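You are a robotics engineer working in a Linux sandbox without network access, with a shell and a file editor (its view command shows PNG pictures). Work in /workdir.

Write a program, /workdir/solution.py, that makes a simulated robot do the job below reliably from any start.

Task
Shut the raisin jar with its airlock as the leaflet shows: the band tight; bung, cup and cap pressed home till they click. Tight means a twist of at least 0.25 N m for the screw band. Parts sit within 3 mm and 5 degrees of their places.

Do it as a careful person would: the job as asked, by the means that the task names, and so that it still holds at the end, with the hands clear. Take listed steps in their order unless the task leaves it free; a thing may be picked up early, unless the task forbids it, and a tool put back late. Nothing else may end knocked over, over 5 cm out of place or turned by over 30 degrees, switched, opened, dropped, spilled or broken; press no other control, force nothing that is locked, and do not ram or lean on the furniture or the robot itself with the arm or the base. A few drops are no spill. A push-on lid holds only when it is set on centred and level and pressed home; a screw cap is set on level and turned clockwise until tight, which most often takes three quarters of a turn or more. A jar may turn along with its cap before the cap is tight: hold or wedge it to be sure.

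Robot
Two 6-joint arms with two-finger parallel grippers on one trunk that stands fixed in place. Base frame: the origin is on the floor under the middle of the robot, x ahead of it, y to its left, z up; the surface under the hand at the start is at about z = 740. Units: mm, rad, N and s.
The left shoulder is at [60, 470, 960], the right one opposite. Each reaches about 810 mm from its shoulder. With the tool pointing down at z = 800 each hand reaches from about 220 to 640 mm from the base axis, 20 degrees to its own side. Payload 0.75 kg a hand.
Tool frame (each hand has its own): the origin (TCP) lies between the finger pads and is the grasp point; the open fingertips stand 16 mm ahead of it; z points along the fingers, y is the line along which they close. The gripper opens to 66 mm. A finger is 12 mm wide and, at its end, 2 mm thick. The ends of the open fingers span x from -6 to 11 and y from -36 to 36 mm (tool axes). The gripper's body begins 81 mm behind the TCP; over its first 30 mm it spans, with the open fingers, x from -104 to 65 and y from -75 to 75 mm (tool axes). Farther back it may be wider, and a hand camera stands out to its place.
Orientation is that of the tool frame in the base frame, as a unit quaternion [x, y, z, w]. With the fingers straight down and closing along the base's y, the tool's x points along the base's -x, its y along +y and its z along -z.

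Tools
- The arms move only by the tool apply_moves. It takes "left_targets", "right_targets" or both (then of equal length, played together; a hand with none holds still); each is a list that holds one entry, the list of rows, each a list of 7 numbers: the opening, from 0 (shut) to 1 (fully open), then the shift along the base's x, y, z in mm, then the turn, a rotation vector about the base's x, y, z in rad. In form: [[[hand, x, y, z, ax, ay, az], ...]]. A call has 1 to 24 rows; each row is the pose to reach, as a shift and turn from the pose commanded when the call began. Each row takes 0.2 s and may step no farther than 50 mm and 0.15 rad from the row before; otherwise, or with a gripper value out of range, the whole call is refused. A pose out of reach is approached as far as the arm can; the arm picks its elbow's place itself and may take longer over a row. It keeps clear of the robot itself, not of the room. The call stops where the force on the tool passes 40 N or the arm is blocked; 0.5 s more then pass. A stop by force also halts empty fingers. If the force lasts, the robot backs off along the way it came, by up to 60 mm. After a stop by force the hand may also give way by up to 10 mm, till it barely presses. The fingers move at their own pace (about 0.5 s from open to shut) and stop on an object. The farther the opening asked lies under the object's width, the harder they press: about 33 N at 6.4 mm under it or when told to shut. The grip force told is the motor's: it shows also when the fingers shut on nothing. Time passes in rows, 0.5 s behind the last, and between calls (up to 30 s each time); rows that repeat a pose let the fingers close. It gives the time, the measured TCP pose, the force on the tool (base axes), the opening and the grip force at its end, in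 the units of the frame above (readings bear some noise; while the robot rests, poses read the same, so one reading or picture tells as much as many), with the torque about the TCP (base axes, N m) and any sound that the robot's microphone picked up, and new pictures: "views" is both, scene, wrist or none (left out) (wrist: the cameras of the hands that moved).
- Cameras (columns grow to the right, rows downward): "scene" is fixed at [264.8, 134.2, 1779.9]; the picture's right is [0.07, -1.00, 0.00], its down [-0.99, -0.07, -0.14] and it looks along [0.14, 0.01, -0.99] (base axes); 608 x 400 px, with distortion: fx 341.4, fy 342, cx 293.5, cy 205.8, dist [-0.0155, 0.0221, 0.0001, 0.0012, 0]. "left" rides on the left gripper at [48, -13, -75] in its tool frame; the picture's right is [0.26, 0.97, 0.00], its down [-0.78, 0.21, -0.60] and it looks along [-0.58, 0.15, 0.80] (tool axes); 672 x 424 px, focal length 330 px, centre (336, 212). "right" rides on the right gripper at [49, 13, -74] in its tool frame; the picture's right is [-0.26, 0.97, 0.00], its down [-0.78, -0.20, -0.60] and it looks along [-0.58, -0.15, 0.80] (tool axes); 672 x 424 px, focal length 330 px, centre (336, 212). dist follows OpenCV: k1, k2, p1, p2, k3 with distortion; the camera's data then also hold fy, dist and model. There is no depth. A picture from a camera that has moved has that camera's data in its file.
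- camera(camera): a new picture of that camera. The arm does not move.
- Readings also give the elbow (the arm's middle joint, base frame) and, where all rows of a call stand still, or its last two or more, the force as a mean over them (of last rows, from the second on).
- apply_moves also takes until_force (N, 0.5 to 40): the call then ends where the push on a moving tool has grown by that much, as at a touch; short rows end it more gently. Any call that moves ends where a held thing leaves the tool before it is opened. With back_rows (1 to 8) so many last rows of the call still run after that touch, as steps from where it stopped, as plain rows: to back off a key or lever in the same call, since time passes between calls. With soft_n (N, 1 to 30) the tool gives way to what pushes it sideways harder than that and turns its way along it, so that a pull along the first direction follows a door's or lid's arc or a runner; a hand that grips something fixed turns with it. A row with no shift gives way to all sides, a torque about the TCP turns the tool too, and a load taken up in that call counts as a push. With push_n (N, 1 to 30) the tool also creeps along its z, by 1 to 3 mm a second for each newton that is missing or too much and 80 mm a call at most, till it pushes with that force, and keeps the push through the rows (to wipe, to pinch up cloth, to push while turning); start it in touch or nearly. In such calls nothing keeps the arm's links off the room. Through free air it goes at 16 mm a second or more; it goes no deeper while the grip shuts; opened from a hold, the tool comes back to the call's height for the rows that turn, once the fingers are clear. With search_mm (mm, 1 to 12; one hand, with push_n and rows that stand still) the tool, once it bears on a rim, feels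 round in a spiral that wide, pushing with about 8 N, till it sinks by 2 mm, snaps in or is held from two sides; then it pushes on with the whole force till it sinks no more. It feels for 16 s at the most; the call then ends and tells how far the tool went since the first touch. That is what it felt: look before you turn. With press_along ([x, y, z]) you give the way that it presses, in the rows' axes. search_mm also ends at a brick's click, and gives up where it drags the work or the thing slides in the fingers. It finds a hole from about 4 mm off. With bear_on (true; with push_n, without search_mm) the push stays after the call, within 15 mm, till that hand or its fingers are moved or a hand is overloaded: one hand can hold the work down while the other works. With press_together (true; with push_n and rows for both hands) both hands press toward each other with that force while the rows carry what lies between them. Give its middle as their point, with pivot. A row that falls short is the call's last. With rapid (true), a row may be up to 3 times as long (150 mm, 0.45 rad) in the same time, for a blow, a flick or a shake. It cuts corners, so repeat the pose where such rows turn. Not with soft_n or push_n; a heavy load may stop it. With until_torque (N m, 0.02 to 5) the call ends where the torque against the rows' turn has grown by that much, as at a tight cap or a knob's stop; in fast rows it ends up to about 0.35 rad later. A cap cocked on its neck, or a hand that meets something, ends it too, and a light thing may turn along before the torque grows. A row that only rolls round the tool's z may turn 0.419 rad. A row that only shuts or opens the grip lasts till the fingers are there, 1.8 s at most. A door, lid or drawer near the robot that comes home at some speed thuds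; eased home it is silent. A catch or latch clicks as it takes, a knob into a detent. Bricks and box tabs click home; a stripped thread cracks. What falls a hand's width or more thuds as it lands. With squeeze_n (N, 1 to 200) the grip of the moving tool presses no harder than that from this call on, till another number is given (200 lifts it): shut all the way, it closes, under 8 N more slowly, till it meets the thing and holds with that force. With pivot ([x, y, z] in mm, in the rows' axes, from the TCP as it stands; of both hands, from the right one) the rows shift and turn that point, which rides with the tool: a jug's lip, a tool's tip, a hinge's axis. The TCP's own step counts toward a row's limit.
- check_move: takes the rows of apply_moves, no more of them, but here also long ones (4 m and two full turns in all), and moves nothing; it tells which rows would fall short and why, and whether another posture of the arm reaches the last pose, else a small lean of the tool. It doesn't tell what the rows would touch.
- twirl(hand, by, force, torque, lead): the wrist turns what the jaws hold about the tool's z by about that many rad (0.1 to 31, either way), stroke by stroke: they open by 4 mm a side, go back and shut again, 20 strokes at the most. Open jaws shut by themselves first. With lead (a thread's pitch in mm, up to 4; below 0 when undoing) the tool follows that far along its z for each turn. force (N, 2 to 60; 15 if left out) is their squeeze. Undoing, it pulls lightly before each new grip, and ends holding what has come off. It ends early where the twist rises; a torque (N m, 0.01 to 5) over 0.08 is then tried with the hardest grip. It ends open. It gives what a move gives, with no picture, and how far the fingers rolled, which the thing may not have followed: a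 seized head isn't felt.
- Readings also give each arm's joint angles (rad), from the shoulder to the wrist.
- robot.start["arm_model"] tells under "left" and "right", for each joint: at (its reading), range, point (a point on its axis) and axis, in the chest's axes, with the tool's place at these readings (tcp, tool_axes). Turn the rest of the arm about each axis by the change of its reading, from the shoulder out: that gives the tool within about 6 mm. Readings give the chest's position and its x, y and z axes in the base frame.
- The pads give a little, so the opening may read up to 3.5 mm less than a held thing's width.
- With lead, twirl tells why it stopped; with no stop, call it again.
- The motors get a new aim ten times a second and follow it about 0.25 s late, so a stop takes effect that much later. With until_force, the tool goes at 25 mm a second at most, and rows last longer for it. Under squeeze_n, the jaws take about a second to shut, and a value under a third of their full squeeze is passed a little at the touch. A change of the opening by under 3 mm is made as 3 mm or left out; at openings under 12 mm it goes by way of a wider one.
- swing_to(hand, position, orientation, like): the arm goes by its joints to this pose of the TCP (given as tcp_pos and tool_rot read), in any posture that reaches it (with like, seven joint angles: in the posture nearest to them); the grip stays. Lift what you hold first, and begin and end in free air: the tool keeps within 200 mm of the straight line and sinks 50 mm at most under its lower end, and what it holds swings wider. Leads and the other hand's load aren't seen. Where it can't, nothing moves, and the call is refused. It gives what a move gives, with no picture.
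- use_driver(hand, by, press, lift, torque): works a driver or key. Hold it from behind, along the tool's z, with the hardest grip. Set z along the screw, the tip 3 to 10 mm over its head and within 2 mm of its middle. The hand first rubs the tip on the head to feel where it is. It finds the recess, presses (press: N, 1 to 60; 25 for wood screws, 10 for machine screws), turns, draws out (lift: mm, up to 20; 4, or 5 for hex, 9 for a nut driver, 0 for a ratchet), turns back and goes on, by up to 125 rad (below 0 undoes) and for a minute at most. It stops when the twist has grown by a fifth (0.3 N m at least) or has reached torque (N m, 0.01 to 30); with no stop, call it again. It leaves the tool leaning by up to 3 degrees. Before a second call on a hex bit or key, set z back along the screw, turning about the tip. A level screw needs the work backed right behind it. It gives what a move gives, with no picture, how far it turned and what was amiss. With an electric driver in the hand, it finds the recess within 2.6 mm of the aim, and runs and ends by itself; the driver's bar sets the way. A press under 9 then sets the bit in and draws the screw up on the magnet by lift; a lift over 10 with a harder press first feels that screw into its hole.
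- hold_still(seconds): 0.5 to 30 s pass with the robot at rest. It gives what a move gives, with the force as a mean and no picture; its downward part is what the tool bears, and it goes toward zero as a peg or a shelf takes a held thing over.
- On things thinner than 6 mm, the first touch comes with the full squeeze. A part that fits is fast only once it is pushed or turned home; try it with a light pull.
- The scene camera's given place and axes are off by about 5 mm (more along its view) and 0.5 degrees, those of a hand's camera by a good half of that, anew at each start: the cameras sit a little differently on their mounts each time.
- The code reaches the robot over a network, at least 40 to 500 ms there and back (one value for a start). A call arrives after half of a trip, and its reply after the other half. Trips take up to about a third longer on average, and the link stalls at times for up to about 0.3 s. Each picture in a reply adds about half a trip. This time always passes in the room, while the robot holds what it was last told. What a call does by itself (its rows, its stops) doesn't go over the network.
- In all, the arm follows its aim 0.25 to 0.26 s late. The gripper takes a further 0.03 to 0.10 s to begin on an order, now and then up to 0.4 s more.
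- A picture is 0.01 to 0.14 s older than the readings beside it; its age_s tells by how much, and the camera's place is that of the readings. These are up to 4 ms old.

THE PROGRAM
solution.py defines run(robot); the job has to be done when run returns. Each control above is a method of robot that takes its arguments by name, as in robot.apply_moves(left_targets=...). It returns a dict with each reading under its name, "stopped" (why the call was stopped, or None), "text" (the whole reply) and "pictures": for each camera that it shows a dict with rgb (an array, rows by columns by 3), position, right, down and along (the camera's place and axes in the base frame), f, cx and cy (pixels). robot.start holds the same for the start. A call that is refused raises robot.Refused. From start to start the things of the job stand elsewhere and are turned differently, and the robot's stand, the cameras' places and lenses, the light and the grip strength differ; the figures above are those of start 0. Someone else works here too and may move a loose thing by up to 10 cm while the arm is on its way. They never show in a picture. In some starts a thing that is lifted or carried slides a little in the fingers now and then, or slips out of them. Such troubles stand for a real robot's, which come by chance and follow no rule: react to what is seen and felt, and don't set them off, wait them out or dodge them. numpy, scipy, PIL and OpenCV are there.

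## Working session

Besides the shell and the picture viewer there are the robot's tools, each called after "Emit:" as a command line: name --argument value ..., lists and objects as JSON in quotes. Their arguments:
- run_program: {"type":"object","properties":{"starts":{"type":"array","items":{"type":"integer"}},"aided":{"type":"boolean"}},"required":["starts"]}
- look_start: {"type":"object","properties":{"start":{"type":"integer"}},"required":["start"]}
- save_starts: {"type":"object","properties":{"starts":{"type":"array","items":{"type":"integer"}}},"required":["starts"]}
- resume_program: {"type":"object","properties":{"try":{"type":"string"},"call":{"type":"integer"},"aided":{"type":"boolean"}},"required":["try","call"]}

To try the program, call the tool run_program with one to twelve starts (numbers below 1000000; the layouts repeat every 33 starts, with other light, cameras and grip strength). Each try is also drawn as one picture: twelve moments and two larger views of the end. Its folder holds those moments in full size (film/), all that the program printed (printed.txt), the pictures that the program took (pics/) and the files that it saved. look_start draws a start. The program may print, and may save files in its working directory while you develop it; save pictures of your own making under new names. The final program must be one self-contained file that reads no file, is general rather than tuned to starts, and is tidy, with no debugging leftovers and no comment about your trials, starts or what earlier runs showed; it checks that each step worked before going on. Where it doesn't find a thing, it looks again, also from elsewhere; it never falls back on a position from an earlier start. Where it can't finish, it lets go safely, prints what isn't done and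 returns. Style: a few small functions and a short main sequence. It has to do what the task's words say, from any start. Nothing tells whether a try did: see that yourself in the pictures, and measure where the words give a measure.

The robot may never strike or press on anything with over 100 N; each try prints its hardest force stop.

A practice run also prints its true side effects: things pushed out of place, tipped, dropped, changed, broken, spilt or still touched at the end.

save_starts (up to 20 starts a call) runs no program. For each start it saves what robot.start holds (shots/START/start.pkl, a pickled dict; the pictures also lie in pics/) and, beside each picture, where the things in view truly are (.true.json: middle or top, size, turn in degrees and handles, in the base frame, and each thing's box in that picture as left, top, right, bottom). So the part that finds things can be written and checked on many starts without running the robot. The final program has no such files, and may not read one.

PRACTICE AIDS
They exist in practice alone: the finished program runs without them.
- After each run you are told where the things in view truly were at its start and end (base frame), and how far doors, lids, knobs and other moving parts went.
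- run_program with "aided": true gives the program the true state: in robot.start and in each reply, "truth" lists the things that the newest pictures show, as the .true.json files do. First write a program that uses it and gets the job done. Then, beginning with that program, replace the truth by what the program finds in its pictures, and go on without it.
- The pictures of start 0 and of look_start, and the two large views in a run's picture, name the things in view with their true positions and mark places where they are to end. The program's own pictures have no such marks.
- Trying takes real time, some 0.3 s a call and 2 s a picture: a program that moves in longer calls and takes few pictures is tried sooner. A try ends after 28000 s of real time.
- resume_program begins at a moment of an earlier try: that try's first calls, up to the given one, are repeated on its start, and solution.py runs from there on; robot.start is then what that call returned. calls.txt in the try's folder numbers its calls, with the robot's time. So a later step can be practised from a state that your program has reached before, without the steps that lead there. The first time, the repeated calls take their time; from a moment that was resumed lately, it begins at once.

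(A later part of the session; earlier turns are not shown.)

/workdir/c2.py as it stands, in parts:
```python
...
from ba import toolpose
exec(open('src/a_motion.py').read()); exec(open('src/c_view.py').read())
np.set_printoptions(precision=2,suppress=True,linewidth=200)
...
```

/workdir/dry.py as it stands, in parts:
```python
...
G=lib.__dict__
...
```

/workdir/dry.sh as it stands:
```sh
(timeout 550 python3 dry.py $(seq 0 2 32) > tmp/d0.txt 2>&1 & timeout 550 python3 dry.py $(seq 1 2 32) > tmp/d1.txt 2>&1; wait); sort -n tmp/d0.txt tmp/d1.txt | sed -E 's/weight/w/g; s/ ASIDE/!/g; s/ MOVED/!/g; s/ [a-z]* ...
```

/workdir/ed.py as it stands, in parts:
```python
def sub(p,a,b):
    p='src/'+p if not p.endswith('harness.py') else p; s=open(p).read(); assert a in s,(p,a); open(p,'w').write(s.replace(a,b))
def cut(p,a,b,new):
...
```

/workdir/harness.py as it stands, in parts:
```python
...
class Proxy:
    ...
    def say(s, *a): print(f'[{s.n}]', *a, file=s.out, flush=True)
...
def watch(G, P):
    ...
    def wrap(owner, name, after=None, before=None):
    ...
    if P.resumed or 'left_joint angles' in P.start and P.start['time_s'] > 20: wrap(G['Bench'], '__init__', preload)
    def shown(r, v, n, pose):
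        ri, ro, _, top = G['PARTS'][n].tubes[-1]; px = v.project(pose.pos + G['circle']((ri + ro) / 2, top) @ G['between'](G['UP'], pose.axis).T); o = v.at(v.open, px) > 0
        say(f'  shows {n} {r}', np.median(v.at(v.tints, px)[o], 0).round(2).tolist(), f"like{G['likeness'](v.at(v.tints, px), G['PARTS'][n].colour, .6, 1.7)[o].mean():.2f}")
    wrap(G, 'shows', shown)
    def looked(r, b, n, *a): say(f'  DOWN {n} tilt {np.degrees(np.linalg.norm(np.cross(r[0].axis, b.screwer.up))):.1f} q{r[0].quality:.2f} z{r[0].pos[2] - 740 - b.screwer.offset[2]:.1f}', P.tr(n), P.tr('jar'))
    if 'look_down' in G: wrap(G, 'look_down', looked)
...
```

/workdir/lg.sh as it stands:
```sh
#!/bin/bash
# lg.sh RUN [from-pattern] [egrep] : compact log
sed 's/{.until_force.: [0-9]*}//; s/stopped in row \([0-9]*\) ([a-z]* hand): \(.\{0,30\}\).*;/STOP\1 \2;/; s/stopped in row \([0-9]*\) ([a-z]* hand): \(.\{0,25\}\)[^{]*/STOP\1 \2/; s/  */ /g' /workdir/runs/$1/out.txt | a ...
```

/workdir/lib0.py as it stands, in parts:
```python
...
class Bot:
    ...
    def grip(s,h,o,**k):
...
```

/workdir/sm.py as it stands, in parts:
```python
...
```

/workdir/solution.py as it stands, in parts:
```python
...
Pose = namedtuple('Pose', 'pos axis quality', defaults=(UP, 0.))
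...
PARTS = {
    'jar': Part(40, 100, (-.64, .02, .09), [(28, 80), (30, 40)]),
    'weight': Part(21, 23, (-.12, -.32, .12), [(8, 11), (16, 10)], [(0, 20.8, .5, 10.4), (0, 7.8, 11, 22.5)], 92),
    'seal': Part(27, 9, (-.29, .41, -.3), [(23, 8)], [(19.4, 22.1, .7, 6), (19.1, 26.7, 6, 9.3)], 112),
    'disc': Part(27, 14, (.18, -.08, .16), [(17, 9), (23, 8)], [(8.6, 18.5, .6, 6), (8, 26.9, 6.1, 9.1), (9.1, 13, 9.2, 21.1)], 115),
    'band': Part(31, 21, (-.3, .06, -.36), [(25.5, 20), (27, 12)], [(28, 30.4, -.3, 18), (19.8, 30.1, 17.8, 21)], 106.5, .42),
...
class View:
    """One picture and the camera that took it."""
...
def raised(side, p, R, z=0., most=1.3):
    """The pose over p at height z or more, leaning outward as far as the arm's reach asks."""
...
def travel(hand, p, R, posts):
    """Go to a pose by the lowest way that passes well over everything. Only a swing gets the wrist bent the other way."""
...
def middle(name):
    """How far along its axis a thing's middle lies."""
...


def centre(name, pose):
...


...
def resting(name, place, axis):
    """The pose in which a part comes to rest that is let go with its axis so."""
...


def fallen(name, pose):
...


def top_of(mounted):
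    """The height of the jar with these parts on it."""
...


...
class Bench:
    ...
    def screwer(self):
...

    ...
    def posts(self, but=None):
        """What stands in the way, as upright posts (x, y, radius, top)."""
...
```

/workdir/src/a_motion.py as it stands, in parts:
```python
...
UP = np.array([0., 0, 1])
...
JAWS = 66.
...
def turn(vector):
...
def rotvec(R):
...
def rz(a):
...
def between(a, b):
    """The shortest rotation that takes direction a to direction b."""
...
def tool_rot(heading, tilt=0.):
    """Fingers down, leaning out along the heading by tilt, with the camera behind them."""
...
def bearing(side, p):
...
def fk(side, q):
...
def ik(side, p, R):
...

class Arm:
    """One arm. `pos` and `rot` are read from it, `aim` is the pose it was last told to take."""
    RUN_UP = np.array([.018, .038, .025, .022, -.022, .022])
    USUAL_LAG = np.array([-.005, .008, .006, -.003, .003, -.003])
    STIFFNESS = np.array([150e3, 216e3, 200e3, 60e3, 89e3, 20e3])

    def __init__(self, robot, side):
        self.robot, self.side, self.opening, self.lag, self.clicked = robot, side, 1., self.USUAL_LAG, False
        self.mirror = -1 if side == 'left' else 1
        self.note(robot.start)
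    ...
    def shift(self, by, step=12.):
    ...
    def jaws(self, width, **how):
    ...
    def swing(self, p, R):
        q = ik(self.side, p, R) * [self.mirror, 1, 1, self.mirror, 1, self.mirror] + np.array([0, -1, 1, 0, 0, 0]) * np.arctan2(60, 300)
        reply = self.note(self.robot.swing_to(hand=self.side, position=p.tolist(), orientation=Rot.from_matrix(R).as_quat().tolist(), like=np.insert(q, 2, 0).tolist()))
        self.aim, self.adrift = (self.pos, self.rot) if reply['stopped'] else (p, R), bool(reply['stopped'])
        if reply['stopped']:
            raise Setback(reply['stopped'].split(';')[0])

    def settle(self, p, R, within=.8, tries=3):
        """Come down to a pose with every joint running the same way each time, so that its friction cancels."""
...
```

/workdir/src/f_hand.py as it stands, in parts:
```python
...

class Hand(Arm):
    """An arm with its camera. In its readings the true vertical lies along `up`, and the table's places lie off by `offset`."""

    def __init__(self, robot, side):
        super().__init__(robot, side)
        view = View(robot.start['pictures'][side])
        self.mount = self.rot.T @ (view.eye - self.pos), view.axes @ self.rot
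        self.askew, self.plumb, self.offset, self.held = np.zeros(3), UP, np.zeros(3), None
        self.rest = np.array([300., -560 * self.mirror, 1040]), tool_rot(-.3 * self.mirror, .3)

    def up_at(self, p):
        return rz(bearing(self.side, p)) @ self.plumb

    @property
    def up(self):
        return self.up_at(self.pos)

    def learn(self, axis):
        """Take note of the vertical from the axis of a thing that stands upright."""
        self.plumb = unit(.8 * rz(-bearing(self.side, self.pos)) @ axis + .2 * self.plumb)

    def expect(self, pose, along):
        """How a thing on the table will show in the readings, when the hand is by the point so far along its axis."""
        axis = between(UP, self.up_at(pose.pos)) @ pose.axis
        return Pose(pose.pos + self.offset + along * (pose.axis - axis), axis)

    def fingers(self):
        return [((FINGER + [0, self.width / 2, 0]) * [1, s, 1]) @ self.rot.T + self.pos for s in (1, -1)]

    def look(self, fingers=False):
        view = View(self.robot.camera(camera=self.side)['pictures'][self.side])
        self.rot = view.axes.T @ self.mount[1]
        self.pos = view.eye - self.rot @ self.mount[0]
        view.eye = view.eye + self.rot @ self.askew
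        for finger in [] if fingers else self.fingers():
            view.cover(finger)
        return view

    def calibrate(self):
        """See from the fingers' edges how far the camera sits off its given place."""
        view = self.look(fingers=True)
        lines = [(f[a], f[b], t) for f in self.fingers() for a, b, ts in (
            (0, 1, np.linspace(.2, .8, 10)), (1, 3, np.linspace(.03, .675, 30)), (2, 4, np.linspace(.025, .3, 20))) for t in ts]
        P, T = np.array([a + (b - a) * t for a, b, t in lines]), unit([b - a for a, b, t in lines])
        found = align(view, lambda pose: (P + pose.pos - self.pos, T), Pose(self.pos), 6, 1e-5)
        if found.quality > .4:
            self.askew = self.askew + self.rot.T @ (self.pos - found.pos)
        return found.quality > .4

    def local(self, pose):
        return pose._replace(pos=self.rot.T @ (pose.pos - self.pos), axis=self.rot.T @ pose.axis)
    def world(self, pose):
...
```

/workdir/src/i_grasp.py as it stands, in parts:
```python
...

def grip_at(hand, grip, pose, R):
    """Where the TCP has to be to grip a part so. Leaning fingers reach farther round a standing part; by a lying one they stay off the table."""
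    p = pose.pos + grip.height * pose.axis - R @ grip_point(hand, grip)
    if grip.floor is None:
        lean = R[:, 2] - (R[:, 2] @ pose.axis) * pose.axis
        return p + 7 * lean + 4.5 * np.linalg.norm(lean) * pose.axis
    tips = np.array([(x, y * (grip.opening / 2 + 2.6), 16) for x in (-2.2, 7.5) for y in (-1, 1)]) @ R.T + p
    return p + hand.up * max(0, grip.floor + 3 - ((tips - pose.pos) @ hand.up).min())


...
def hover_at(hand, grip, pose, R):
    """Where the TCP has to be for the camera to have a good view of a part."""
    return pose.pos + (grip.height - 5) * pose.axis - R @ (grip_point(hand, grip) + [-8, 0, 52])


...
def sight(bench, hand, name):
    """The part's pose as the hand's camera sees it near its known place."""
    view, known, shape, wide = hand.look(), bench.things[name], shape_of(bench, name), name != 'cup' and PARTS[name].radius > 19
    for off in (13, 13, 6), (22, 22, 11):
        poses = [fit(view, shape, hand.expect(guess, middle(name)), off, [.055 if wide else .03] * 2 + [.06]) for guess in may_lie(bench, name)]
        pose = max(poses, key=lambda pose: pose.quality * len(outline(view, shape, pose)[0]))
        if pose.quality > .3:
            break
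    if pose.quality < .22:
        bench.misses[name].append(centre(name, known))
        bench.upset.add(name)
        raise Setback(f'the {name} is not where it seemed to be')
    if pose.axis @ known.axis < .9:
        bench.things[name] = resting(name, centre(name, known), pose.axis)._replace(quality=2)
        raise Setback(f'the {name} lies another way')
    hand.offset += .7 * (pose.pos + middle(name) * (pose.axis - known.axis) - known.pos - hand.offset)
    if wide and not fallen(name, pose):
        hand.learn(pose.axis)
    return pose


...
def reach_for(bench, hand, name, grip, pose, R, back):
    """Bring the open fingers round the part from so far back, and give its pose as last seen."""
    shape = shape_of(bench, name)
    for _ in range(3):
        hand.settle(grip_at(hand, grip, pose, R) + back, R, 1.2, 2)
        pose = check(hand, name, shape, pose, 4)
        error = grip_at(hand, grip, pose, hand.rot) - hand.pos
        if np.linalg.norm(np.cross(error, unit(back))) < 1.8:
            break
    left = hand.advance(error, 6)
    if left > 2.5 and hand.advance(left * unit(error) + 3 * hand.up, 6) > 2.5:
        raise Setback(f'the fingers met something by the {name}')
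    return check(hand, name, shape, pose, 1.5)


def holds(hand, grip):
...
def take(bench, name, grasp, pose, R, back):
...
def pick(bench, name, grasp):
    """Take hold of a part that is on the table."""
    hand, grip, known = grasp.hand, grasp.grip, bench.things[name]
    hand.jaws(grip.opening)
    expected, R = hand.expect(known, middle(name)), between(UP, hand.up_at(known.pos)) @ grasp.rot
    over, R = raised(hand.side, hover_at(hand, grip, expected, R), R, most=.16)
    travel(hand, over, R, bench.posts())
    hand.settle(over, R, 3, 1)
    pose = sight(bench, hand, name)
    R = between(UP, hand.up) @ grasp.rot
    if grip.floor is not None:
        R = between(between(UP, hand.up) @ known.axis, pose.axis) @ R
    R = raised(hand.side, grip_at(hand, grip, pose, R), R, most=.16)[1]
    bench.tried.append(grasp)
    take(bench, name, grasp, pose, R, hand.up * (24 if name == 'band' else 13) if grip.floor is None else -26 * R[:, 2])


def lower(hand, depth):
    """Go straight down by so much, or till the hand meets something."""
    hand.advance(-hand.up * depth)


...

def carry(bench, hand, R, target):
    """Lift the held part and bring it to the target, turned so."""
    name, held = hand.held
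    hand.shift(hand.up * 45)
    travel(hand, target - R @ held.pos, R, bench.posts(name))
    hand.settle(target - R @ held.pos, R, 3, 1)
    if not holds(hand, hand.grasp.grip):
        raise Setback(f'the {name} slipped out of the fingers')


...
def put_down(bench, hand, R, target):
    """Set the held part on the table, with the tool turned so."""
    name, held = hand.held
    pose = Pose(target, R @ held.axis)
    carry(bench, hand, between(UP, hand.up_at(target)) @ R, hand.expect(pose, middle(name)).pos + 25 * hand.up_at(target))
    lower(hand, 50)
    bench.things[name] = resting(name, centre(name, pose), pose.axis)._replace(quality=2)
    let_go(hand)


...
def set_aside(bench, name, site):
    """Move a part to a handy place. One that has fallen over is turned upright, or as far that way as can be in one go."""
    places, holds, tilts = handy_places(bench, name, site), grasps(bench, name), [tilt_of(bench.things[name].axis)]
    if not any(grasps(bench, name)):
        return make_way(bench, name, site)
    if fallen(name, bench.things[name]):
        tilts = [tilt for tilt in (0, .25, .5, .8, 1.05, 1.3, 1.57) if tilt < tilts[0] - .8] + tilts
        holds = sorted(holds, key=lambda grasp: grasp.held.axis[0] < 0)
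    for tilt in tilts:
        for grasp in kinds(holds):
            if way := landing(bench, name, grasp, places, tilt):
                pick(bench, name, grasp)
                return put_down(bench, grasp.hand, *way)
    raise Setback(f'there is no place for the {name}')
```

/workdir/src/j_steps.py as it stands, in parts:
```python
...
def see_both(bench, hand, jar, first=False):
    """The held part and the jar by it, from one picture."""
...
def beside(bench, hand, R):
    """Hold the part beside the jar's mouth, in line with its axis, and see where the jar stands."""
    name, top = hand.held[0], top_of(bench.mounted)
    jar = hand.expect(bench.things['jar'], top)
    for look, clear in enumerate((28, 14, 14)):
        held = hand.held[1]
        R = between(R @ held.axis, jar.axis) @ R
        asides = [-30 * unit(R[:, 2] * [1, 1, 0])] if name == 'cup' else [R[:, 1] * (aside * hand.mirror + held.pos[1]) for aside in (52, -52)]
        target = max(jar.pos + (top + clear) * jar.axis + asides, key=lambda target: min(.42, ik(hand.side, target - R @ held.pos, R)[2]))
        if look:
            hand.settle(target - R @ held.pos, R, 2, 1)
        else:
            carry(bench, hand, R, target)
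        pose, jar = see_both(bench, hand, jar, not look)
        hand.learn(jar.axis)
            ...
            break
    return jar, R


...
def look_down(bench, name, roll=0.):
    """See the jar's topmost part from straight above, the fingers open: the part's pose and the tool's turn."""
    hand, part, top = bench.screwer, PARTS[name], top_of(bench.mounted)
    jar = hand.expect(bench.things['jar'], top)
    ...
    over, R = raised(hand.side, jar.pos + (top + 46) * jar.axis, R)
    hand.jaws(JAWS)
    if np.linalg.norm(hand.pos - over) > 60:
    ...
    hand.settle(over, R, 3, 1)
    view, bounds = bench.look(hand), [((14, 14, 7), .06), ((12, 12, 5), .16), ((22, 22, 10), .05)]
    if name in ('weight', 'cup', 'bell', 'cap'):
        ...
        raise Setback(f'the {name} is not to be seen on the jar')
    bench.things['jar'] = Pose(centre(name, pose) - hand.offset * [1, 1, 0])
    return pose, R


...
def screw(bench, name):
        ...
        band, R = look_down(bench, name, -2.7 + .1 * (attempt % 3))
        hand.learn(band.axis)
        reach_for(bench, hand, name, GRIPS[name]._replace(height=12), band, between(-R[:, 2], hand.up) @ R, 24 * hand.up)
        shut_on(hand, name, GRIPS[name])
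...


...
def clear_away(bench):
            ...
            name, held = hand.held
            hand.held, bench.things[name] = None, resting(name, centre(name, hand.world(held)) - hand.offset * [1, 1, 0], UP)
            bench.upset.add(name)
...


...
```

```bash
cd /workdir; rm -rf old/src_031; cp -r src old/src_031; cat > tmp/e1.py <<'E'
from ed import *
sub('a_motion.py','''class Arm:
''','''def jacobian(side, p, R):
    """How each joint (columns) shifts and turns the tool in this pose."""
    q = ik(side, p, R)
    p, R = fk(side, q)
    return np.array([np.r_[p1 - p, rotvec(R1 @ R.T)] for p1, R1 in (fk(side, q + 1e-4 * e) for e in np.eye(6))]).T * 1e4


class Arm:
''')
cut('a_motion.py','''        q = ik(self.side, p, R)
        levers =''',None,'''        return fk(self.side, ik(self.side, p, R) + force @ jacobian(self.side, p, R)[:3] / self.STIFFNESS)
''')
cut('f_hand.py','class Hand(Arm):','    def fingers(self)','''class Hand(Arm):
    """An arm with its camera. `bias` tells how far its six joints sit off their readings, and the table's things off their places."""
    SPREAD = np.array([.01, .008, .012, .03, .025, .03, 10, 10, 3])
    DRIFT = np.r_[.17 * SPREAD[:6], 0, 0, 0]

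    def __init__(self, robot, side):
        super().__init__(robot, side)
        view = View(robot.start['pictures'][side])
        self.mount = self.rot.T @ (view.eye - self.pos), view.axes @ self.rot
        self.askew, self.bias, self.unsure, self.held = np.zeros(3), np.zeros(9), np.diag(self.SPREAD ** 2), None
        self.rest = np.array([300., -560 * self.mirror, 1040]), tool_rot(-.3 * self.mirror, .3)

    def levers(self, point, p, R):
        """How the bias shifts and turns a thing at this point in the readings, with the tool at p, R."""
        J = jacobian(self.side, p, R)
        return np.c_[np.r_[J[:3] + np.cross(J[3:].T, point - p).T, J[3:]], np.eye(6, 3)]

    def told(self, p, R):
        """The pose that the tool has to be told for it to be truly at p, R."""
        off = self.levers(p, p, R) @ self.bias
        return p + off[:3], turn(off[3:]) @ R

    def expect(self, pose):
        """How a thing will show from where the hand is now."""
        off = self.levers(pose.pos, self.pos, self.rot) @ self.bias
        return Pose(pose.pos + off[:3], turn(off[3:]) @ pose.axis)

    @property
    def up(self):
        return self.expect(Pose(self.pos)).axis

    def learn(self, seen, known, along, off, lean):
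        """Correct the bias from how a thing shows, as a Kalman filter. Its point so far along its axis is known to `off`, the axis to `lean`."""
        point = known.pos + along * known.axis
        J = self.levers(point, self.pos, self.rot)[:5]
        error = np.r_[seen.pos + along * seen.axis - point, np.cross(known.axis, seen.axis)[:2]] - J @ self.bias
        self.unsure += np.diag(self.DRIFT ** 2)
        spread = J @ self.unsure @ J.T + np.diag(np.square([off, off, off / 2, lean, lean]))
        gain = self.unsure @ J.T @ np.linalg.inv(spread) / max(1, error @ np.linalg.solve(spread, error) / 12)
        self.bias += gain @ error
        self.unsure -= gain @ J @ self.unsure

''')
sub('i_grasp.py','def grip_at(hand, grip, pose, R):','def grip_at(hand, grip, pose, R, up=UP):')
sub('i_grasp.py','return p + hand.up * max(0, grip.floor + 3 - ((tips - pose.pos) @ hand.up).min())','return p + up * max(0, grip.floor + 3 - ((tips - pose.pos) @ up).min())')
sub('i_grasp.py','hand.expect(guess, middle(name))','hand.expect(guess)')
sub('i_grasp.py','key=lambda pose: pose.quality * len(','key=lambda pose: (pose.quality - .1) * len(')
cut('i_grasp.py','    hand.offset += .7','    return pose','''    hand.learn(pose, known, middle(name), 10 if name == 'cup' else 4, .008 if wide and not fallen(name, pose) else .5)
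''')
sub('i_grasp.py','hand.settle(grip_at(hand, grip, pose, R) + back, R, 1.2, 2)','hand.settle(grip_at(hand, grip, pose, R, hand.up) + back, R, 1.2, 2)')
sub('i_grasp.py','error = grip_at(hand, grip, pose, hand.rot) - hand.pos','error = grip_at(hand, grip, pose, hand.rot, hand.up) - hand.pos')
cut('i_grasp.py','    expected, R = hand.expect(known','def lower(','''    over, R = raised(hand.side, *hand.told(hover_at(hand, grip, known, grasp.rot), grasp.rot), most=.16)
    travel(hand, over, R, bench.posts())
    hand.settle(over, R, 3, 1)
    bench.tried.append(grasp)
    pose = sight(bench, hand, name)
    R = between(UP, hand.up) @ grasp.rot
    if grip.floor is not None:
        R = between(between(UP, hand.up) @ known.axis, pose.axis) @ R
    R = raised(hand.side, grip_at(hand, grip, pose, R, hand.up), R, most=.16)[1]
    take(bench, name, grasp, pose, R, hand.up * (24 if name == 'band' else 13) if grip.floor is None else -26 * R[:, 2])


''')
cut('i_grasp.py','def carry(','    if not holds(hand, hand.grasp.grip)','''def carry(bench, hand, p, R):
    """Lift the held part and take the tool to this pose."""
    name = hand.held[0]
    hand.shift(hand.up * 45)
    travel(hand, p, R, bench.posts(name))
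    hand.settle(p, R, 3, 1)
''')
sub('i_grasp.py','carry(bench, hand, between(UP, hand.up_at(target)) @ R, hand.expect(pose, middle(name)).pos + 25 * hand.up_at(target))','carry(bench, hand, *hand.told(target + 25 * UP - R @ held.pos, R))')
sub('i_grasp.py','1.05, 1.3, 1.57)','1.05, 1.3, 1.42, 1.57)')
sub('j_steps.py','''    name, top = hand.held[0], top_of(bench.mounted)
    jar = hand.expect(bench.things['jar'], top)
''','''    name, top, jar = hand.held[0], top_of(bench.mounted), bench.things['jar']
''')
sub('j_steps.py','''            carry(bench, hand, R, target)
        pose, jar = see_both(bench, hand, jar, not look)
        hand.learn(jar.axis)
''','''            p, R = hand.told(target - R @ held.pos, R)
            carry(bench, hand, p, R)
            jar = hand.expect(jar)
        pose, jar = see_both(bench, hand, jar, not look)
        hand.learn(jar, bench.things['jar'], 115, 5, .008)
''')
cut('j_steps.py','''    hand, part, top = bench.screwer''','    hand.jaws(JAWS)','''    hand, part, known = bench.screwer, PARTS[name], bench.things['jar']
    over, R = raised(hand.side, *hand.told(known.pos + (top_of(bench.mounted) + 46) * UP, tool_rot(bearing(hand.side, known.pos)) @ rz(roll)))
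''')
sub('j_steps.py','''    view, bounds = bench.look(hand), [((14''','''    view, jar, bounds = bench.look(hand), hand.expect(known), [((14''')
sub('j_steps.py','''    bench.things['jar'] = Pose(centre(name, pose) - hand.offset * [1, 1, 0])
''','''    bench.things['jar'] = Pose(known.pos + centre(name, pose) - centre(name, hand.expect(Pose(known.pos + part.seat * UP))))
''')
sub('j_steps.py','''        hand.learn(band.axis)
''','''        hand.learn(band, bench.things['jar'], 0, 1000, .008)
''')
sub('j_steps.py','''resting(name, centre(name, hand.world(held)) - hand.offset * [1, 1, 0], UP)''','''resting(name, centre(name, hand.world(held)) * 2 - centre(name, hand.expect(hand.world(held))), UP)''')
sub('harness.py','''z{r[0].pos[2] - 740 - b.screwer.offset[2]:.1f}''','''z{r[0].pos[2] - b.screwer.expect(b.things["jar"]).pos[2]:.1f}''')
sub('harness.py','''    def shown(r''','''    wrap(G['Hand'], 'learn', lambda r, h, seen, known, along, *a: say(f'  LEARN {sys._getframe(2).f_code.co_name} post', (lambda e: np.r_[seen.pos + along * seen.axis - e.pos - along * e.axis, np.degrees(seen.axis - e.axis)[:2]])(h.expect(known)), 'bias', np.degrees(h.bias[:6]), h.bias[6:]))
    def shown(r''')
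E
python3 tmp/e1.py; ./build.sh dev; python3 -m py_compile solution.py; grep -n "offset\|up_at\|plumb" src/*.py harness.py | grep -v offsets; cat lib.py | head -20; bash dry.sh | awk '{print}' | grep -c FAIL
```

```text
import pickle,os,harness,numpy as np,cv2
from vis import grid
exec(open('/workdir/tmp/clean.py').read())
np.set_printoptions(precision=1,suppress=True,linewidth=200)
class F:
    """one recorded fit"""
    def __init__(s,d,raw,run):
        s.__dict__.update(d); s.raw=raw; s.run=run; s.pose=Pose(*s.pose); s.guess=Pose(*s.guess); s.shape=Shape(*s.shape)
    def v(s):
        v=View.__new__(View); v.__dict__.update(s.raw); v.rgb=cv2.imdecode(v.rgb,1); v.open=cv2.imdecode(v.open,0)
        v.log=cv2.GaussianBlur(np.log(v.rgb.astype(np.float32)+20),(0,0),.8); v.solids=[(t,Pose(*p)) for t,p in s.solids]; return v
def fits(run):
    out=[]; path=f'runs/{run}/fits.pkl'
    for d in harness.load(path if os.path.exists(path) else f'tmp/{run}.fits'):
        if d['view']: raw=d['view']
        out.append(F(d,raw,run))
    return out
def draw(v,Ps,sc=2):
    im=cv2.resize(v.rgb,None,fx=sc,fy=sc,interpolation=cv2.INTER_CUBIC)
    for k,Pt in enumerate(Ps):
0
```

Emit:
run_program --starts '[43,61,62,64,65,47]' --aided true

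```text
start 43: the program ran to its end; ended at 1110 s after 651 calls; force stops 0; side effects: none; picture: runs/032_start43/film.png
truly, at the start (base frame, mm): raisin jar middle [395.0, -172.0, 799.0], turned 60.0 degrees; stoneware weight middle [288.0, -137.0, 752.0], turned -28.0 degrees; jar seal middle [479.0, -4.0, 745.0], turned 12.0 degrees; lid disc middle [297.0, 12.0, 750.0], turned 105.0 degrees; airlock bell middle [529.0, 111.0, 755.0], turned 22.0 degrees; screw band middle [344.0, -292.0, 750.0], turned -49.0 degrees; bored bung middle [423.0, -75.0, 749.0], turned 83.0 degrees; airlock cup middle [461.0, -295.0, 756.0], turned -77.0 degrees; vent cap middle [623.0, -83.0, 746.0], turned 78.0 degrees; dried starter pack middle [335.0, 175.0, 748.0], turned -4.0 degrees; salt pack middle [445.0, 175.0, 748.0], turned 5.0 degrees; brown mailer right inner wall middle [401.0, 279.0, 741.0], turned to -0.0 degrees (shut 90.0, open 0.0); malt tin middle [545.0, 180.0, 748.0], turned -90.0 degrees; brown mailer right wall top middle [401.0, 312.0, 741.0], turned to -0.0 degrees (shut 90.0, open 0.0); brown mailer right outer wall middle [401.0, 346.0, 741.0], turned to -0.0 degrees (shut 90.0, open 0.0); brown mailer right front ear middle [320.0, 358.0, 741.0], turned to -0.0 degrees (shut 90.0, open 0.0)
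truly, at the end (base frame, mm): raisin jar middle [387.0, -216.0, 799.0], turned -75.0 degrees; lid disc middle [386.0, -216.0, 866.0], turned -42.0 degrees; airlock bell middle [388.0, -213.0, 928.0], turned 19.0 degrees; screw band middle [387.0, -216.0, 857.0], turned 165.0 degrees; bored bung middle [387.0, -216.0, 876.0], turned 83.0 degrees; airlock cup middle [387.0, -216.0, 909.0], turned -123.0 degrees; vent cap middle [387.0, -216.0, 944.0], turned -110.0 degrees; mill deck middle [490.0, -693.0, 758.0], turned -90.0 degrees; notched side panel middle [614.0, -702.0, 783.0], turned -90.0 degrees
truly, parts that move: brown mailer right inner wall turns from 90 (shut) to 0 (open) degrees: -0 at the start, -0 to -0 on the way, -0 at the end; brown mailer right wall top turns from 90 (shut) to 0 (open) degrees: -0 at the start, -0 to -0 on the way, -0 at the end; brown mailer right outer wall turns from 90 (shut) to 0 (open) degrees: -0 at the start, -0 to -0 on the way, -0 at the end; brown mailer right front ear turns from 90 (shut) to 0 (open) degrees: -0 at the start, -0 to -0 on the way, -0 at the end; brown mailer front wall turns from 90 (shut) to 0 (open) degrees: 0 at the start, 0 to 0 on the way, 0 at the end; brown mailer left outer wall turns from 90 (shut) to 0 (open) degrees: -0 at the start, -0 to -0 on the way, -0 at the end; brown mailer left back ear turns from 90 (shut) to 0 (open) degrees: 0 at the start, 0 to 0 on the way, 0 at the end; brown mailer back wall turns from 90 (shut) to 0 (open) degrees: -0 at the start, -0 to -0 on the way, -0 at the end

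start 61: the program ran to its end; ended at 931 s after 496 calls; force stops 0; side effects: none; picture: runs/032_start61/film.png
truly, at the start (base frame, mm): raisin jar middle [466.0, -51.0, 799.0], turned -153.0 degrees; stoneware weight middle [320.0, 147.0, 752.0], turned -91.0 degrees; jar seal middle [289.0, -30.0, 745.0], turned 8.0 degrees; lid disc middle [545.0, 67.0, 750.0], turned 57.0 degrees; airlock bell middle [642.0, 88.0, 755.0], turned 72.0 degrees; screw band middle [309.0, -162.0, 750.0], turned -111.0 degrees; bored bung middle [446.0, 99.0, 749.0], turned -110.0 degrees; airlock cup middle [358.0, 18.0, 756.0], turned 92.0 degrees; vent cap middle [413.0, -207.0, 746.0], turned 25.0 degrees; dried starter pack middle [335.0, 275.0, 748.0], turned -4.0 degrees; salt pack middle [445.0, 275.0, 748.0], turned 5.0 degrees; malt tin middle [545.0, 280.0, 748.0], turned -90.0 degrees; brown mailer right inner wall middle [401.0, 379.0, 741.0], turned to -0.0 degrees (shut 90.0, open 0.0); brown mailer right wall top middle [401.0, 412.0, 741.0], turned to -0.0 degrees (shut 90.0, open 0.0); airlock block middle [540.0, -170.0, 750.0], turned -90.0 degrees; brown mailer right outer wall middle [401.0, 446.0, 741.0], turned to -0.0 degrees (shut 90.0, open 0.0)
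truly, at the end (base frame, mm): raisin jar middle [291.0, 62.0, 799.0], turned 149.0 degrees; lid disc middle [291.0, 62.0, 866.0], turned -16.0 degrees; airlock bell middle [595.0, 3.0, 755.0], turned 63.0 degrees; screw band middle [291.0, 62.0, 857.0], turned 21.0 degrees; bored bung middle [291.0, 62.0, 876.0], turned -125.0 degrees; airlock cup middle [291.0, 62.0, 909.0], turned 30.0 degrees; vent cap middle [413.0, -207.0, 746.0], turned 25.0 degrees; brown mailer front wall middle [319.0, 570.0, 741.0], turned to 0.0 degrees (shut 90.0, open 0.0); brown mailer middle [401.0, 570.0, 741.0], turned -90.0 degrees; brown mailer right front ear middle [320.0, 458.0, 741.0], turned to -0.0 degrees (shut 90.0, open 0.0); brown mailer right outer wall middle [401.0, 446.0, 741.0], turned to -0.0 degrees (shut 90.0, open 0.0); mill deck middle [490.0, -593.0, 758.0], turned -90.0 degrees; brown mailer right wall top middle [401.0, 412.0, 741.0], turned to -0.0 degrees (shut 90.0, open 0.0); brown mailer back wall middle [483.0, 570.0, 741.0], turned to -0.0 degrees (shut 90.0, open 0.0); brown mailer right inner wall middle [401.0, 379.0, 741.0], turned to -0.0 degrees (shut 90.0, open 0.0); brown mailer right back ear middle [482.0, 458.0, 741.0], turned to 0.0 degrees (shut 90.0, open 0.0)
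truly, parts that move: brown mailer right inner wall turns from 90 (shut) to 0 (open) degrees: -0 at the start, -0 to -0 on the way, -0 at the end; brown mailer right wall top turns from 90 (shut) to 0 (open) degrees: -0 at the start, -0 to -0 on the way, -0 at the end; brown mailer right outer wall turns from 90 (shut) to 0 (open) degrees: -0 at the start, -0 to -0 on the way, -0 at the end; brown mailer front wall turns from 90 (shut) to 0 (open) degrees: 0 at the start, 0 to 0 on the way, 0 at the end; brown mailer right front ear turns from 90 (shut) to 0 (open) degrees: -0 at the start, -0 to -0 on the way, -0 at the end; brown mailer back wall turns from 90 (shut) to 0 (open) degrees: -0 at the start, -0 to -0 on the way, -0 at the end; brown mailer left front ear turns from 90 (shut) to 0 (open) degrees: -0 at the start, -0 to -0 on the way, -0 at the end; brown mailer left outer wall turns from 90 (shut) to 0 (open) degrees: -0 at the start, -0 to -0 on the way, -0 at the end
the bell is not where it seemed to be
the bell lies another way
the bell lies another way
the bell lies another way
the bell cannot be reached
the bell cannot be reached
the bell cannot be reached
the bell cannot be reached
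Not done: bell, cap

start 62: the program ran to its end; ended at 1313 s after 703 calls; force stops 0; side effects: none; picture: runs/032_start62/film.png
truly, at the start (base frame, mm): raisin jar middle [573.0, -29.0, 799.0], turned 174.0 degrees; stoneware weight middle [514.0, 100.0, 752.0], turned 162.0 degrees; jar seal middle [378.0, 48.0, 745.0], turned 16.0 degrees; lid disc middle [505.0, -200.0, 750.0], turned -34.0 degrees; airlock bell middle [433.0, 173.0, 755.0], turned -60.0 degrees; screw band middle [386.0, -115.0, 750.0], turned 25.0 degrees; bored bung middle [348.0, 160.0, 749.0], turned 144.0 degrees; airlock cup middle [473.0, -46.0, 756.0], turned -104.0 degrees; vent cap middle [407.0, -213.0, 746.0], turned -165.0 degrees; dried starter pack middle [385.0, 275.0, 748.0], turned -4.0 degrees; salt pack middle [495.0, 275.0, 748.0], turned 5.0 degrees
truly, at the end (base frame, mm): raisin jar middle [351.0, 49.0, 799.0], turned 25.0 degrees; lid disc middle [351.0, 49.0, 866.0], turned 45.0 degrees; screw band middle [351.0, 49.0, 857.0], turned 99.0 degrees; bored bung middle [351.0, 49.0, 876.0], turned -130.0 degrees; airlock cup middle [351.0, 49.0, 909.0], turned 120.0 degrees; vent cap middle [351.0, 49.0, 944.0], turned -31.0 degrees; brown mailer front wall middle [369.0, 570.0, 741.0], turned to 0.0 degrees (shut 90.0, open 0.0); brown mailer right front ear middle [370.0, 458.0, 741.0], turned to -0.0 degrees (shut 90.0, open 0.0); brown mailer left front ear middle [370.0, 682.0, 741.0], turned to -0.0 degrees (shut 90.0, open 0.0); brown mailer middle [451.0, 570.0, 741.0], turned -90.0 degrees; brown mailer right outer wall middle [451.0, 446.0, 741.0], turned to -0.0 degrees (shut 90.0, open 0.0); brown mailer left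 outer wall middle [451.0, 694.0, 741.0], turned to -0.0 degrees (shut 90.0, open 0.0); brown mailer right wall top middle [451.0, 412.0, 741.0], turned to -0.0 degrees (shut 90.0, open 0.0); mill deck middle [540.0, -593.0, 758.0], turned -90.0 degrees; brown mailer left wall top middle [451.0, 728.0, 741.0], turned to -0.0 degrees (shut 90.0, open 0.0); brown mailer back wall middle [533.0, 570.0, 741.0], turned to -0.0 degrees (shut 90.0, open 0.0)
truly, parts that move: brown mailer front wall turns from 90 (shut) to 0 (open) degrees: 0 at the start, 0 to 0 on the way, 0 at the end; brown mailer right front ear turns from 90 (shut) to 0 (open) degrees: -0 at the start, -0 to -0 on the way, -0 at the end; brown mailer left front ear turns from 90 (shut) to 0 (open) degrees: -0 at the start, -0 to -0 on the way, -0 at the end; brown mailer right outer wall turns from 90 (shut) to 0 (open) degrees: -0 at the start, -0 to -0 on the way, -0 at the end; brown mailer left outer wall turns from 90 (shut) to 0 (open) degrees: -0 at the start, -0 to -0 on the way, -0 at the end; brown mailer right wall top turns from 90 (shut) to 0 (open) degrees: -0 at the start, -0 to -0 on the way, -0 at the end; brown mailer right inner wall turns from 90 (shut) to 0 (open) degrees: -0 at the start, -0 to -0 on the way, -0 at the end; brown mailer right back ear turns from 90 (shut) to 0 (open) degrees: 0 at the start, 0 to 0 on the way, 0 at the end

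start 64: the program ran to its end; ended at 825 s after 492 calls; force stops 0; side effects: none; picture: runs/032_start64/film.png
truly, at the start (base frame, mm): raisin jar middle [601.0, 272.0, 799.0], turned 153.0 degrees; stoneware weight middle [542.0, 47.0, 752.0], turned 125.0 degrees; jar seal middle [665.0, 144.0, 745.0], turned -81.0 degrees; lid disc middle [435.0, 190.0, 750.0], turned -55.0 degrees; airlock bell middle [489.0, -121.0, 755.0], turned -60.0 degrees; screw band middle [426.0, -82.0, 750.0], turned -90.0 degrees; bored bung middle [540.0, 126.0, 749.0], turned -136.0 degrees; airlock cup middle [673.0, -64.0, 756.0], turned 135.0 degrees; vent cap middle [430.0, 26.0, 746.0], turned 111.0 degrees; airlock block middle [590.0, -70.0, 750.0], turned -90.0 degrees; dried starter pack middle [385.0, 375.0, 748.0], turned -4.0 degrees
truly, at the end (base frame, mm): raisin jar middle [495.0, 294.0, 799.0], turned 127.0 degrees; lid disc middle [495.0, 294.0, 866.0], turned 18.0 degrees; airlock bell middle [489.0, -121.0, 755.0], turned -60.0 degrees; screw band middle [495.0, 294.0, 857.0], turned 113.0 degrees; bored bung middle [495.0, 294.0, 876.0], turned -138.0 degrees; airlock cup middle [678.0, -59.0, 756.0], turned 44.0 degrees; vent cap middle [430.0, 26.0, 746.0], turned 111.0 degrees; brown mailer right inner wall middle [451.0, 479.0, 741.0], turned to -0.0 degrees (shut 90.0, open 0.0); dried starter pack middle [385.0, 375.0, 748.0], turned -4.0 degrees; mill deck middle [540.0, -492.0, 758.0], turned -90.0 degrees; salt pack middle [495.0, 375.0, 748.0], turned 5.0 degrees; brown mailer right lid wing middle [613.0, 566.0, 741.0], turned to 0.0 degrees (shut 90.0, open 0.0); notched side panel middle [664.0, -502.0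, 783.0], turned -90.0 degrees
truly, parts that move: brown mailer right front ear turns from 90 (shut) to 0 (open) degrees: -0 at the start, -0 to -0 on the way, -0 at the end; brown mailer front wall turns from 90 (shut) to 0 (open) degrees: 0 at the start, 0 to 0 on the way, 0 at the end; brown mailer right outer wall turns from 90 (shut) to 0 (open) degrees: -0 at the start, -0 to -0 on the way, -0 at the end; brown mailer right wall top turns from 90 (shut) to 0 (open) degrees: -0 at the start, -0 to -0 on the way, -0 at the end; brown mailer right inner wall turns from 90 (shut) to 0 (open) degrees: -0 at the start, -0 to -0 on the way, -0 at the end; brown mailer right back ear turns from 90 (shut) to 0 (open) degrees: 0 at the start, 0 to 0 on the way, 0 at the end; brown mailer right lid wing turns from 90 (shut) to 0 (open) degrees: 0 at the start, 0 to 0 on the way, 0 at the end; brown mailer tuck flap turns from 90 (shut) to 0 (open) degrees: -0 at the start, -0 to -0 on the way, -0 at the end
the cup is no longer there
the fingers met something by the cup
the cup lies another way
the cup cannot be reached
the cup cannot be reached
the cup cannot be reached
the cup cannot be reached
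the cup cannot be reached
Not done: cup, bell, cap

start 65: the program ran to its end; ended at 1051 s after 683 calls; force stops 0; side effects: none; picture: runs/032_start65/film.png
truly, at the start (base frame, mm): raisin jar middle [464.0, 97.0, 799.0], turned 11.0 degrees; stoneware weight middle [555.0, 62.0, 752.0], turned -27.0 degrees; jar seal middle [361.0, -10.0, 745.0], turned -176.0 degrees; lid disc middle [408.0, 234.0, 750.0], turned -42.0 degrees; airlock bell middle [380.0, -118.0, 755.0], turned -31.0 degrees; screw band middle [297.0, 88.0, 750.0], turned -133.0 degrees; bored bung middle [309.0, -111.0, 749.0], turned 124.0 degrees; airlock cup middle [536.0, 297.0, 756.0], turned -30.0 degrees; vent cap middle [443.0, -106.0, 746.0], turned -15.0 degrees; airlock block middle [540.0, -70.0, 750.0], turned -90.0 degrees; dried starter pack middle [335.0, 375.0, 748.0], turned -4.0 degrees; salt pack middle [445.0, 375.0, 748.0], turned 5.0 degrees; mill deck middle [490.0, -492.0, 758.0], turned -90.0 degrees
truly, at the end (base frame, mm): raisin jar middle [414.0, 150.0, 799.0], turned -32.0 degrees; lid disc middle [414.0, 149.0, 866.0], turned -34.0 degrees; screw band middle [414.0, 150.0, 857.0], turned -10.0 degrees; bored bung middle [414.0, 149.0, 876.0], turned 136.0 degrees; airlock cup middle [414.0, 149.0, 909.0], turned 113.0 degrees; vent cap middle [414.0, 149.0, 944.0], turned 3.0 degrees; brown mailer right front ear middle [320.0, 558.0, 741.0], turned to -0.0 degrees (shut 90.0, open 0.0); brown mailer right outer wall middle [401.0, 546.0, 741.0], turned to -0.0 degrees (shut 90.0, open 0.0); brown mailer front wall middle [319.0, 670.0, 741.0], turned to 0.0 degrees (shut 90.0, open 0.0); brown mailer right wall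 top middle [401.0, 512.0, 741.0], turned to -0.0 degrees (shut 90.0, open 0.0); brown mailer right inner wall middle [401.0, 479.0, 741.0], turned to -0.0 degrees (shut 90.0, open 0.0); brown mailer middle [401.0, 670.0, 741.0], turned -90.0 degrees; mill deck middle [490.0, -492.0, 758.0], turned -90.0 degrees; dried starter pack middle [335.0, 375.0, 748.0], turned -4.0 degrees; brown mailer right back ear middle [481.0, 558.0, 741.0], turned to 0.0 degrees (shut 90.0, open 0.0); brown mailer back wall middle [483.0, 670.0, 741.0], turned to -0.0 degrees (shut 90.0, open 0.0)
truly, parts that move: brown mailer right front ear turns from 90 (shut) to 0 (open) degrees: -0 at the start, -0 to -0 on the way, -0 at the end; brown mailer right outer wall turns from 90 (shut) to 0 (open) degrees: -0 at the start, -0 to -0 on the way, -0 at the end; brown mailer front wall turns from 90 (shut) to 0 (open) degrees: 0 at the start, 0 to 0 on the way, 0 at the end; brown mailer right wall top turns from 90 (shut) to 0 (open) degrees: -0 at the start, -0 to -0 on the way, -0 at the end; brown mailer right inner wall turns from 90 (shut) to 0 (open) degrees: -0 at the start, -0 to -0 on the way, -0 at the end; brown mailer right back ear turns from 90 (shut) to 0 (open) degrees: 0 at the start, 0 to 0 on the way, 0 at the end; brown mailer back wall turns from 90 (shut) to 0 (open) degrees: -0 at the start, -0 to -0 on the way, -0 at the end; brown mailer right lid wing turns from 90 (shut) to 0 (open) degrees: 0 at the start, 0 to 0 on the way, 0 at the end

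start 47: the program ran to its end; ended at 1029 s after 631 calls; force stops 0; side effects: none; picture: runs/032_start47/film.png
truly, at the start (base frame, mm): raisin jar middle [402.0, 22.0, 799.0], turned 103.0 degrees; stoneware weight middle [463.0, -77.0, 752.0], turned -139.0 degrees; jar seal middle [620.0, 162.0, 745.0], turned -106.0 degrees; lid disc middle [277.0, 34.0, 750.0], turned -70.0 degrees; airlock bell middle [446.0, -153.0, 755.0], turned -66.0 degrees; screw band middle [330.0, -204.0, 750.0], turned 115.0 degrees; bored bung middle [354.0, 205.0, 749.0], turned 87.0 degrees; airlock cup middle [619.0, -157.0, 756.0], turned 176.0 degrees; vent cap middle [606.0, -42.0, 746.0], turned -149.0 degrees; airlock block middle [540.0, -170.0, 750.0], turned -90.0 degrees; dried starter pack middle [335.0, 275.0, 748.0], turned -4.0 degrees; salt pack middle [445.0, 275.0, 748.0], turned 5.0 degrees; brown mailer right inner wall middle [401.0, 379.0, 741.0], turned to -0.0 degrees (shut 90.0, open 0.0); malt tin middle [545.0, 280.0, 748.0], turned -90.0 degrees; brown mailer right wall top middle [401.0, 412.0, 741.0], turned to -0.0 degrees (shut 90.0, open 0.0)
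truly, at the end (base frame, mm): raisin jar middle [290.0, -71.0, 799.0], turned 44.0 degrees; lid disc middle [291.0, -71.0, 866.0], turned -74.0 degrees; screw band middle [290.0, -71.0, 857.0], turned -148.0 degrees; bored bung middle [291.0, -71.0, 876.0], turned 99.0 degrees; vent cap middle [291.0, -71.0, 944.0], turned -179.0 degrees; brown mailer front wall middle [319.0, 570.0, 741.0], turned to 0.0 degrees (shut 90.0, open 0.0); brown mailer middle [401.0, 570.0, 741.0], turned -90.0 degrees; brown mailer right front ear middle [320.0, 458.0, 741.0], turned to -0.0 degrees (shut 90.0, open 0.0); brown mailer left front ear middle [320.0, 682.0, 741.0], turned to -0.0 degrees (shut 90.0, open 0.0); brown mailer right outer wall middle [401.0, 446.0, 741.0], turned to -0.0 degrees (shut 90.0, open 0.0); brown mailer left outer wall middle [401.0, 694.0, 741.0], turned to -0.0 degrees (shut 90.0, open 0.0); mill deck middle [490.0, -593.0, 758.0], turned -90.0 degrees; brown mailer right wall top middle [401.0, 412.0, 741.0], turned to -0.0 degrees (shut 90.0, open 0.0); brown mailer back wall middle [483.0, 570.0, 741.0], turned to -0.0 degrees (shut 90.0, open 0.0); brown mailer left wall top middle [401.0, 728.0, 741.0], turned to -0.0 degrees (shut 90.0, open 0.0); brown mailer right inner wall middle [401.0, 379.0, 741.0], turned to -0.0 degrees (shut 90.0, open 0.0)
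truly, parts that move: brown mailer right inner wall turns from 90 (shut) to 0 (open) degrees: -0 at the start, -0 to -0 on the way, -0 at the end; brown mailer right wall top turns from 90 (shut) to 0 (open) degrees: -0 at the start, -0 to -0 on the way, -0 at the end; brown mailer front wall turns from 90 (shut) to 0 (open) degrees: 0 at the start, 0 to 0 on the way, 0 at the end; brown mailer right front ear turns from 90 (shut) to 0 (open) degrees: -0 at the start, -0 to -0 on the way, -0 at the end; brown mailer left front ear turns from 90 (shut) to 0 (open) degrees: -0 at the start, -0 to -0 on the way, -0 at the end; brown mailer right outer wall turns from 90 (shut) to 0 (open) degrees: -0 at the start, -0 to -0 on the way, -0 at the end; brown mailer left outer wall turns from 90 (shut) to 0 (open) degrees: -0 at the start, -0 to -0 on the way, -0 at the end; brown mailer back wall turns from 90 (shut) to 0 (open) degrees: -0 at the start, -0 to -0 on the way, -0 at the end
```

```bash
cd /workdir; python3 sm.py 032; W=190 ./lg.sh 032_start61 "PICK bell" "PICK|SETBACK|LEARN|survey|fit bell.*q0\.[2-9]" | head -50
```

```text
032_start43 OK t1102 snaps 3 strokes 6 | 
032_start47 OK t1020 snaps 4 strokes 5 | 
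032_start61 BAD bell(740,t0) cap(740,t0) t810 snaps 2 strokes 3 | 463 bell is not where it seemed to be ; 471 bell lies another way ; 480 bell lies another way ; 489 bell lies another way ; 493 bell cannot be reached ; 494 bell cannot be reached ; 495 bell cannot be reached ; 496 bell cannot be reached
032_start62 OK t1303 snaps 3 strokes 8 | 
032_start64 BAD cup(735,t90) bell(740,t0) cap(740,t0) t706 snaps 1 strokes 4 | 451 cup is no longer there ; 475 fingers met something by the cup ; 484 cup lies another way ; 488 cup cannot be reached ; 489 cup cannot be reached ; 490 cup cannot be reached ; 491 cup cannot be reached ; 492 cup cannot be reached
032_start65 OK t1044 snaps 4 strokes 6 | 
[459] PICK bell 24 left q [-0.5, 1.33, 0.64, -0.46, 0.46, 0.62] tilt 45 yz 0 skew 0
[463] fit bell r22 [683.5 105.6 762. ] d [26.7 9.4 14.3] ax [-0.7 1.4] q0.20 <bell 595,3 z740-770 yaw63 tilt0>
[463] SETBACK the bell is not where it seemed to be
[467] survey jar:0.40(18) bell:0.63(22) cap:0.91(19) block:0.64(20) <jar 291,62 z740-858 yaw149 tilt0> <bung 291,62 z867-886 yaw-125 tilt0> <cup 291,62 z871-947 yaw30 tilt0>
[467] PICK bell 24 left q [-0.68, 1.37, 0.54, -0.18, 0.45, 0.24] tilt 45 yz 0 skew 0
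[471] fit bell r13 [600.5 9.1 747.5] d [-6.6 3.9 -0.9] ax [-0.5 2. ] q0.62 <bell 595,3 z740-770 yaw63 tilt0>
[471] fit bell r13 [600.5 9.1 747.5] d [-6.6 3.9 -0.9] ax [-0.5 2. ] q0.62 <bell 595,3 z740-770 yaw63 tilt0>
[471] fit bell r13 [600.5 -3.6 759.5] d [3.8 1.8 1.3] ax [0.66, 0.75, -0.02] q0.46 <bell 595,3 z740-770 yaw63 tilt0>
[471] fit bell r13 [615.1 -3.6 758. ] d [-2.8 1. -0.4] ax [-0.73, 0.68, -0.03] q0.23 <bell 595,3 z740-770 yaw63 tilt0>
[471] fit bell r13 [618.3 -1. 757.5] d [-1.9 0.5 -0.9] ax [-0.88, 0.47, -0.03] q0.21 <bell 595,3 z740-770 yaw63 tilt0>
[471] fit bell r13 [622.1 17.3 759.4] d [4.9 0.8 1.7] ax [-0.66, -0.75, 0.02] q0.34 <bell 595,3 z740-770 yaw63 tilt0>
[471] fit bell r13 [614.5 12.5 759. ] d [ 0.4 -6.4 1.5] ax [-0.51, -0.86, 0.03] q0.42 <bell 595,3 z740-770 yaw63 tilt0>
[471] fit bell r13 [600.3 10.2 777.3] d [-6.5 3.9 -0.5] ax [0.01, -0.04, -1.0] q0.53 <bell 595,3 z740-770 yaw63 tilt0>
[471] SETBACK the bell lies another way
[475] survey jar:0.40(18) bell:2.00(22) cap:0.89(19) block:0.65(20) <jar 291,62 z740-858 yaw149 tilt0> <bung 291,62 z867-886 yaw-125 tilt0> <cup 291,62 z871-947 yaw30 tilt0>
[475] PICK bell 14.95 left q [-0.75, 1.37, 0.65, 0.58, 0.31, -0.71] tilt 50 yz 0 skew -0
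[480] fit bell r13 [594. 7.1 771.6] d [-3.8 4.5 1.1] ax [-0.02, -0.03, -1.0] q0.50 <bell 595,3 z740-770 yaw63 tilt0>
[480] fit bell r13 [593.3 6.1 741.8] d [-3.8 4.6 0.8] ax [1.2 1.8] q0.64 <bell 595,3 z740-770 yaw63 tilt0>
[480] fit bell r13 [599.5 -7.3 754.5] d [9.7 3.8 3.3] ax [0.47, 0.88, -0.04] q0.24 <bell 595,3 z740-770 yaw63 tilt0>
[480] fit bell r13 [592.2 -14. 750.9] d [-1.3 -1.4 -0.3] ax [0.28, 0.96, -0.04] q0.38 <bell 595,3 z740-770 yaw63 tilt0>
[480] fit bell r13 [614.1 0.6 750.5] d [2.3 2.5 0.1] ax [-0.96, 0.27, 0.01] q0.21 <bell 595,3 z740-770 yaw63 tilt0>
[480] fit bell r13 [607.1 12.8 753.8] d [ 6. -3.6 3.8] ax [-0.28, -0.96, 0.04] q0.50 <bell 595,3 z740-770 yaw63 tilt0>
[480] fit bell r13 [594. 7.1 771.6] d [-3.8 4.5 1.1] ax [-0.02, -0.03, -1.0] q0.50 <bell 595,3 z740-770 yaw63 tilt0>
[480] SETBACK the bell lies another way
[484] survey jar:0.41(18) bell:2.00(22) cap:0.88(19) block:0.65(20) <jar 291,62 z740-858 yaw149 tilt0> <bung 291,62 z867-886 yaw-125 tilt0> <cup 291,62 z871-947 yaw30 tilt0>
[484] PICK bell 24 right q [0.61, 1.39, 0.6, 1.01, 0.43, -1.23] tilt 55 yz 0 skew 0
[489] fit bell r13 [591.7 5.6 739.2] d [-5. -1.8 -1.2] ax [-0.6 0.5] q0.54 <bell 595,3 z740-770 yaw63 tilt0>
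[489] fit bell r13 [591.7 5.6 739.2] d [-5. -1.8 -1.2] ax [-0.6 0.5] q0.54 <bell 595,3 z740-770 yaw63 tilt0>
[489] fit bell r13 [611.2 -0. 750.2] d [1.6 0. 0. ] ax [-0.88, 0.48, -0.01] q0.39 <bell 595,3 z740-770 yaw63 tilt0>
[489] fit bell r13 [600.4 21.7 749.7] d [-3.7 1.3 -0.3] ax [-0.48, -0.88, 0.0] q0.21 <bell 595,3 z740-770 yaw63 tilt0>
[489] fit bell r13 [586.8 18. 754.6] d [3.2 3.1 4.7] ax [0.88, -0.47, 0.01] q0.52 <bell 595,3 z740-770 yaw63 tilt0>
[489] fit bell r13 [591.3 5.8 769.1] d [-5.1 -1.8 -0.8] ax [0.01, -0.01, -1.0] q0.46 <bell 595,3 z740-770 yaw63 tilt0>
[489] SETBACK the bell lies another way
[493] survey jar:0.40(18) bell:2.00(22) cap:0.89(19) block:0.64(20) <jar 291,62 z740-858 yaw149 tilt0> <bung 291,62 z867-886 yaw-125 tilt0> <cup 291,62 z871-947 yaw30 tilt0>
[493] SETBACK the bell cannot be reached
[494] survey jar:0.41(18) bell:2.00(22) cap:0.88(19) block:0.64(20) <jar 291,62 z740-858 yaw149 tilt0> <bung 291,62 z867-886 yaw-125 tilt0> <cup 291,62 z871-947 yaw30 tilt0>
[494] SETBACK the bell cannot be reached
[495] survey jar:0.38(18) bell:2.00(22) cap:0.91(19) block:0.63(20) <jar 291,62 z740-858 yaw149 tilt0> <bung 291,62 z867-886 yaw-125 tilt0> <cup 291,62 z871-947 yaw30 tilt0>
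[495] SETBACK the bell cannot be reached
[496] survey jar:0.41(18) bell:2.00(22) cap:0.90(19) block:0.67(20) <jar 291,62 z740-858 yaw149 tilt0> <bung 291,62 z867-886 yaw-125 tilt0> <cup 291,62 z871-947 yaw30 tilt0>
[496] SETBACK the bell cannot be reached
```

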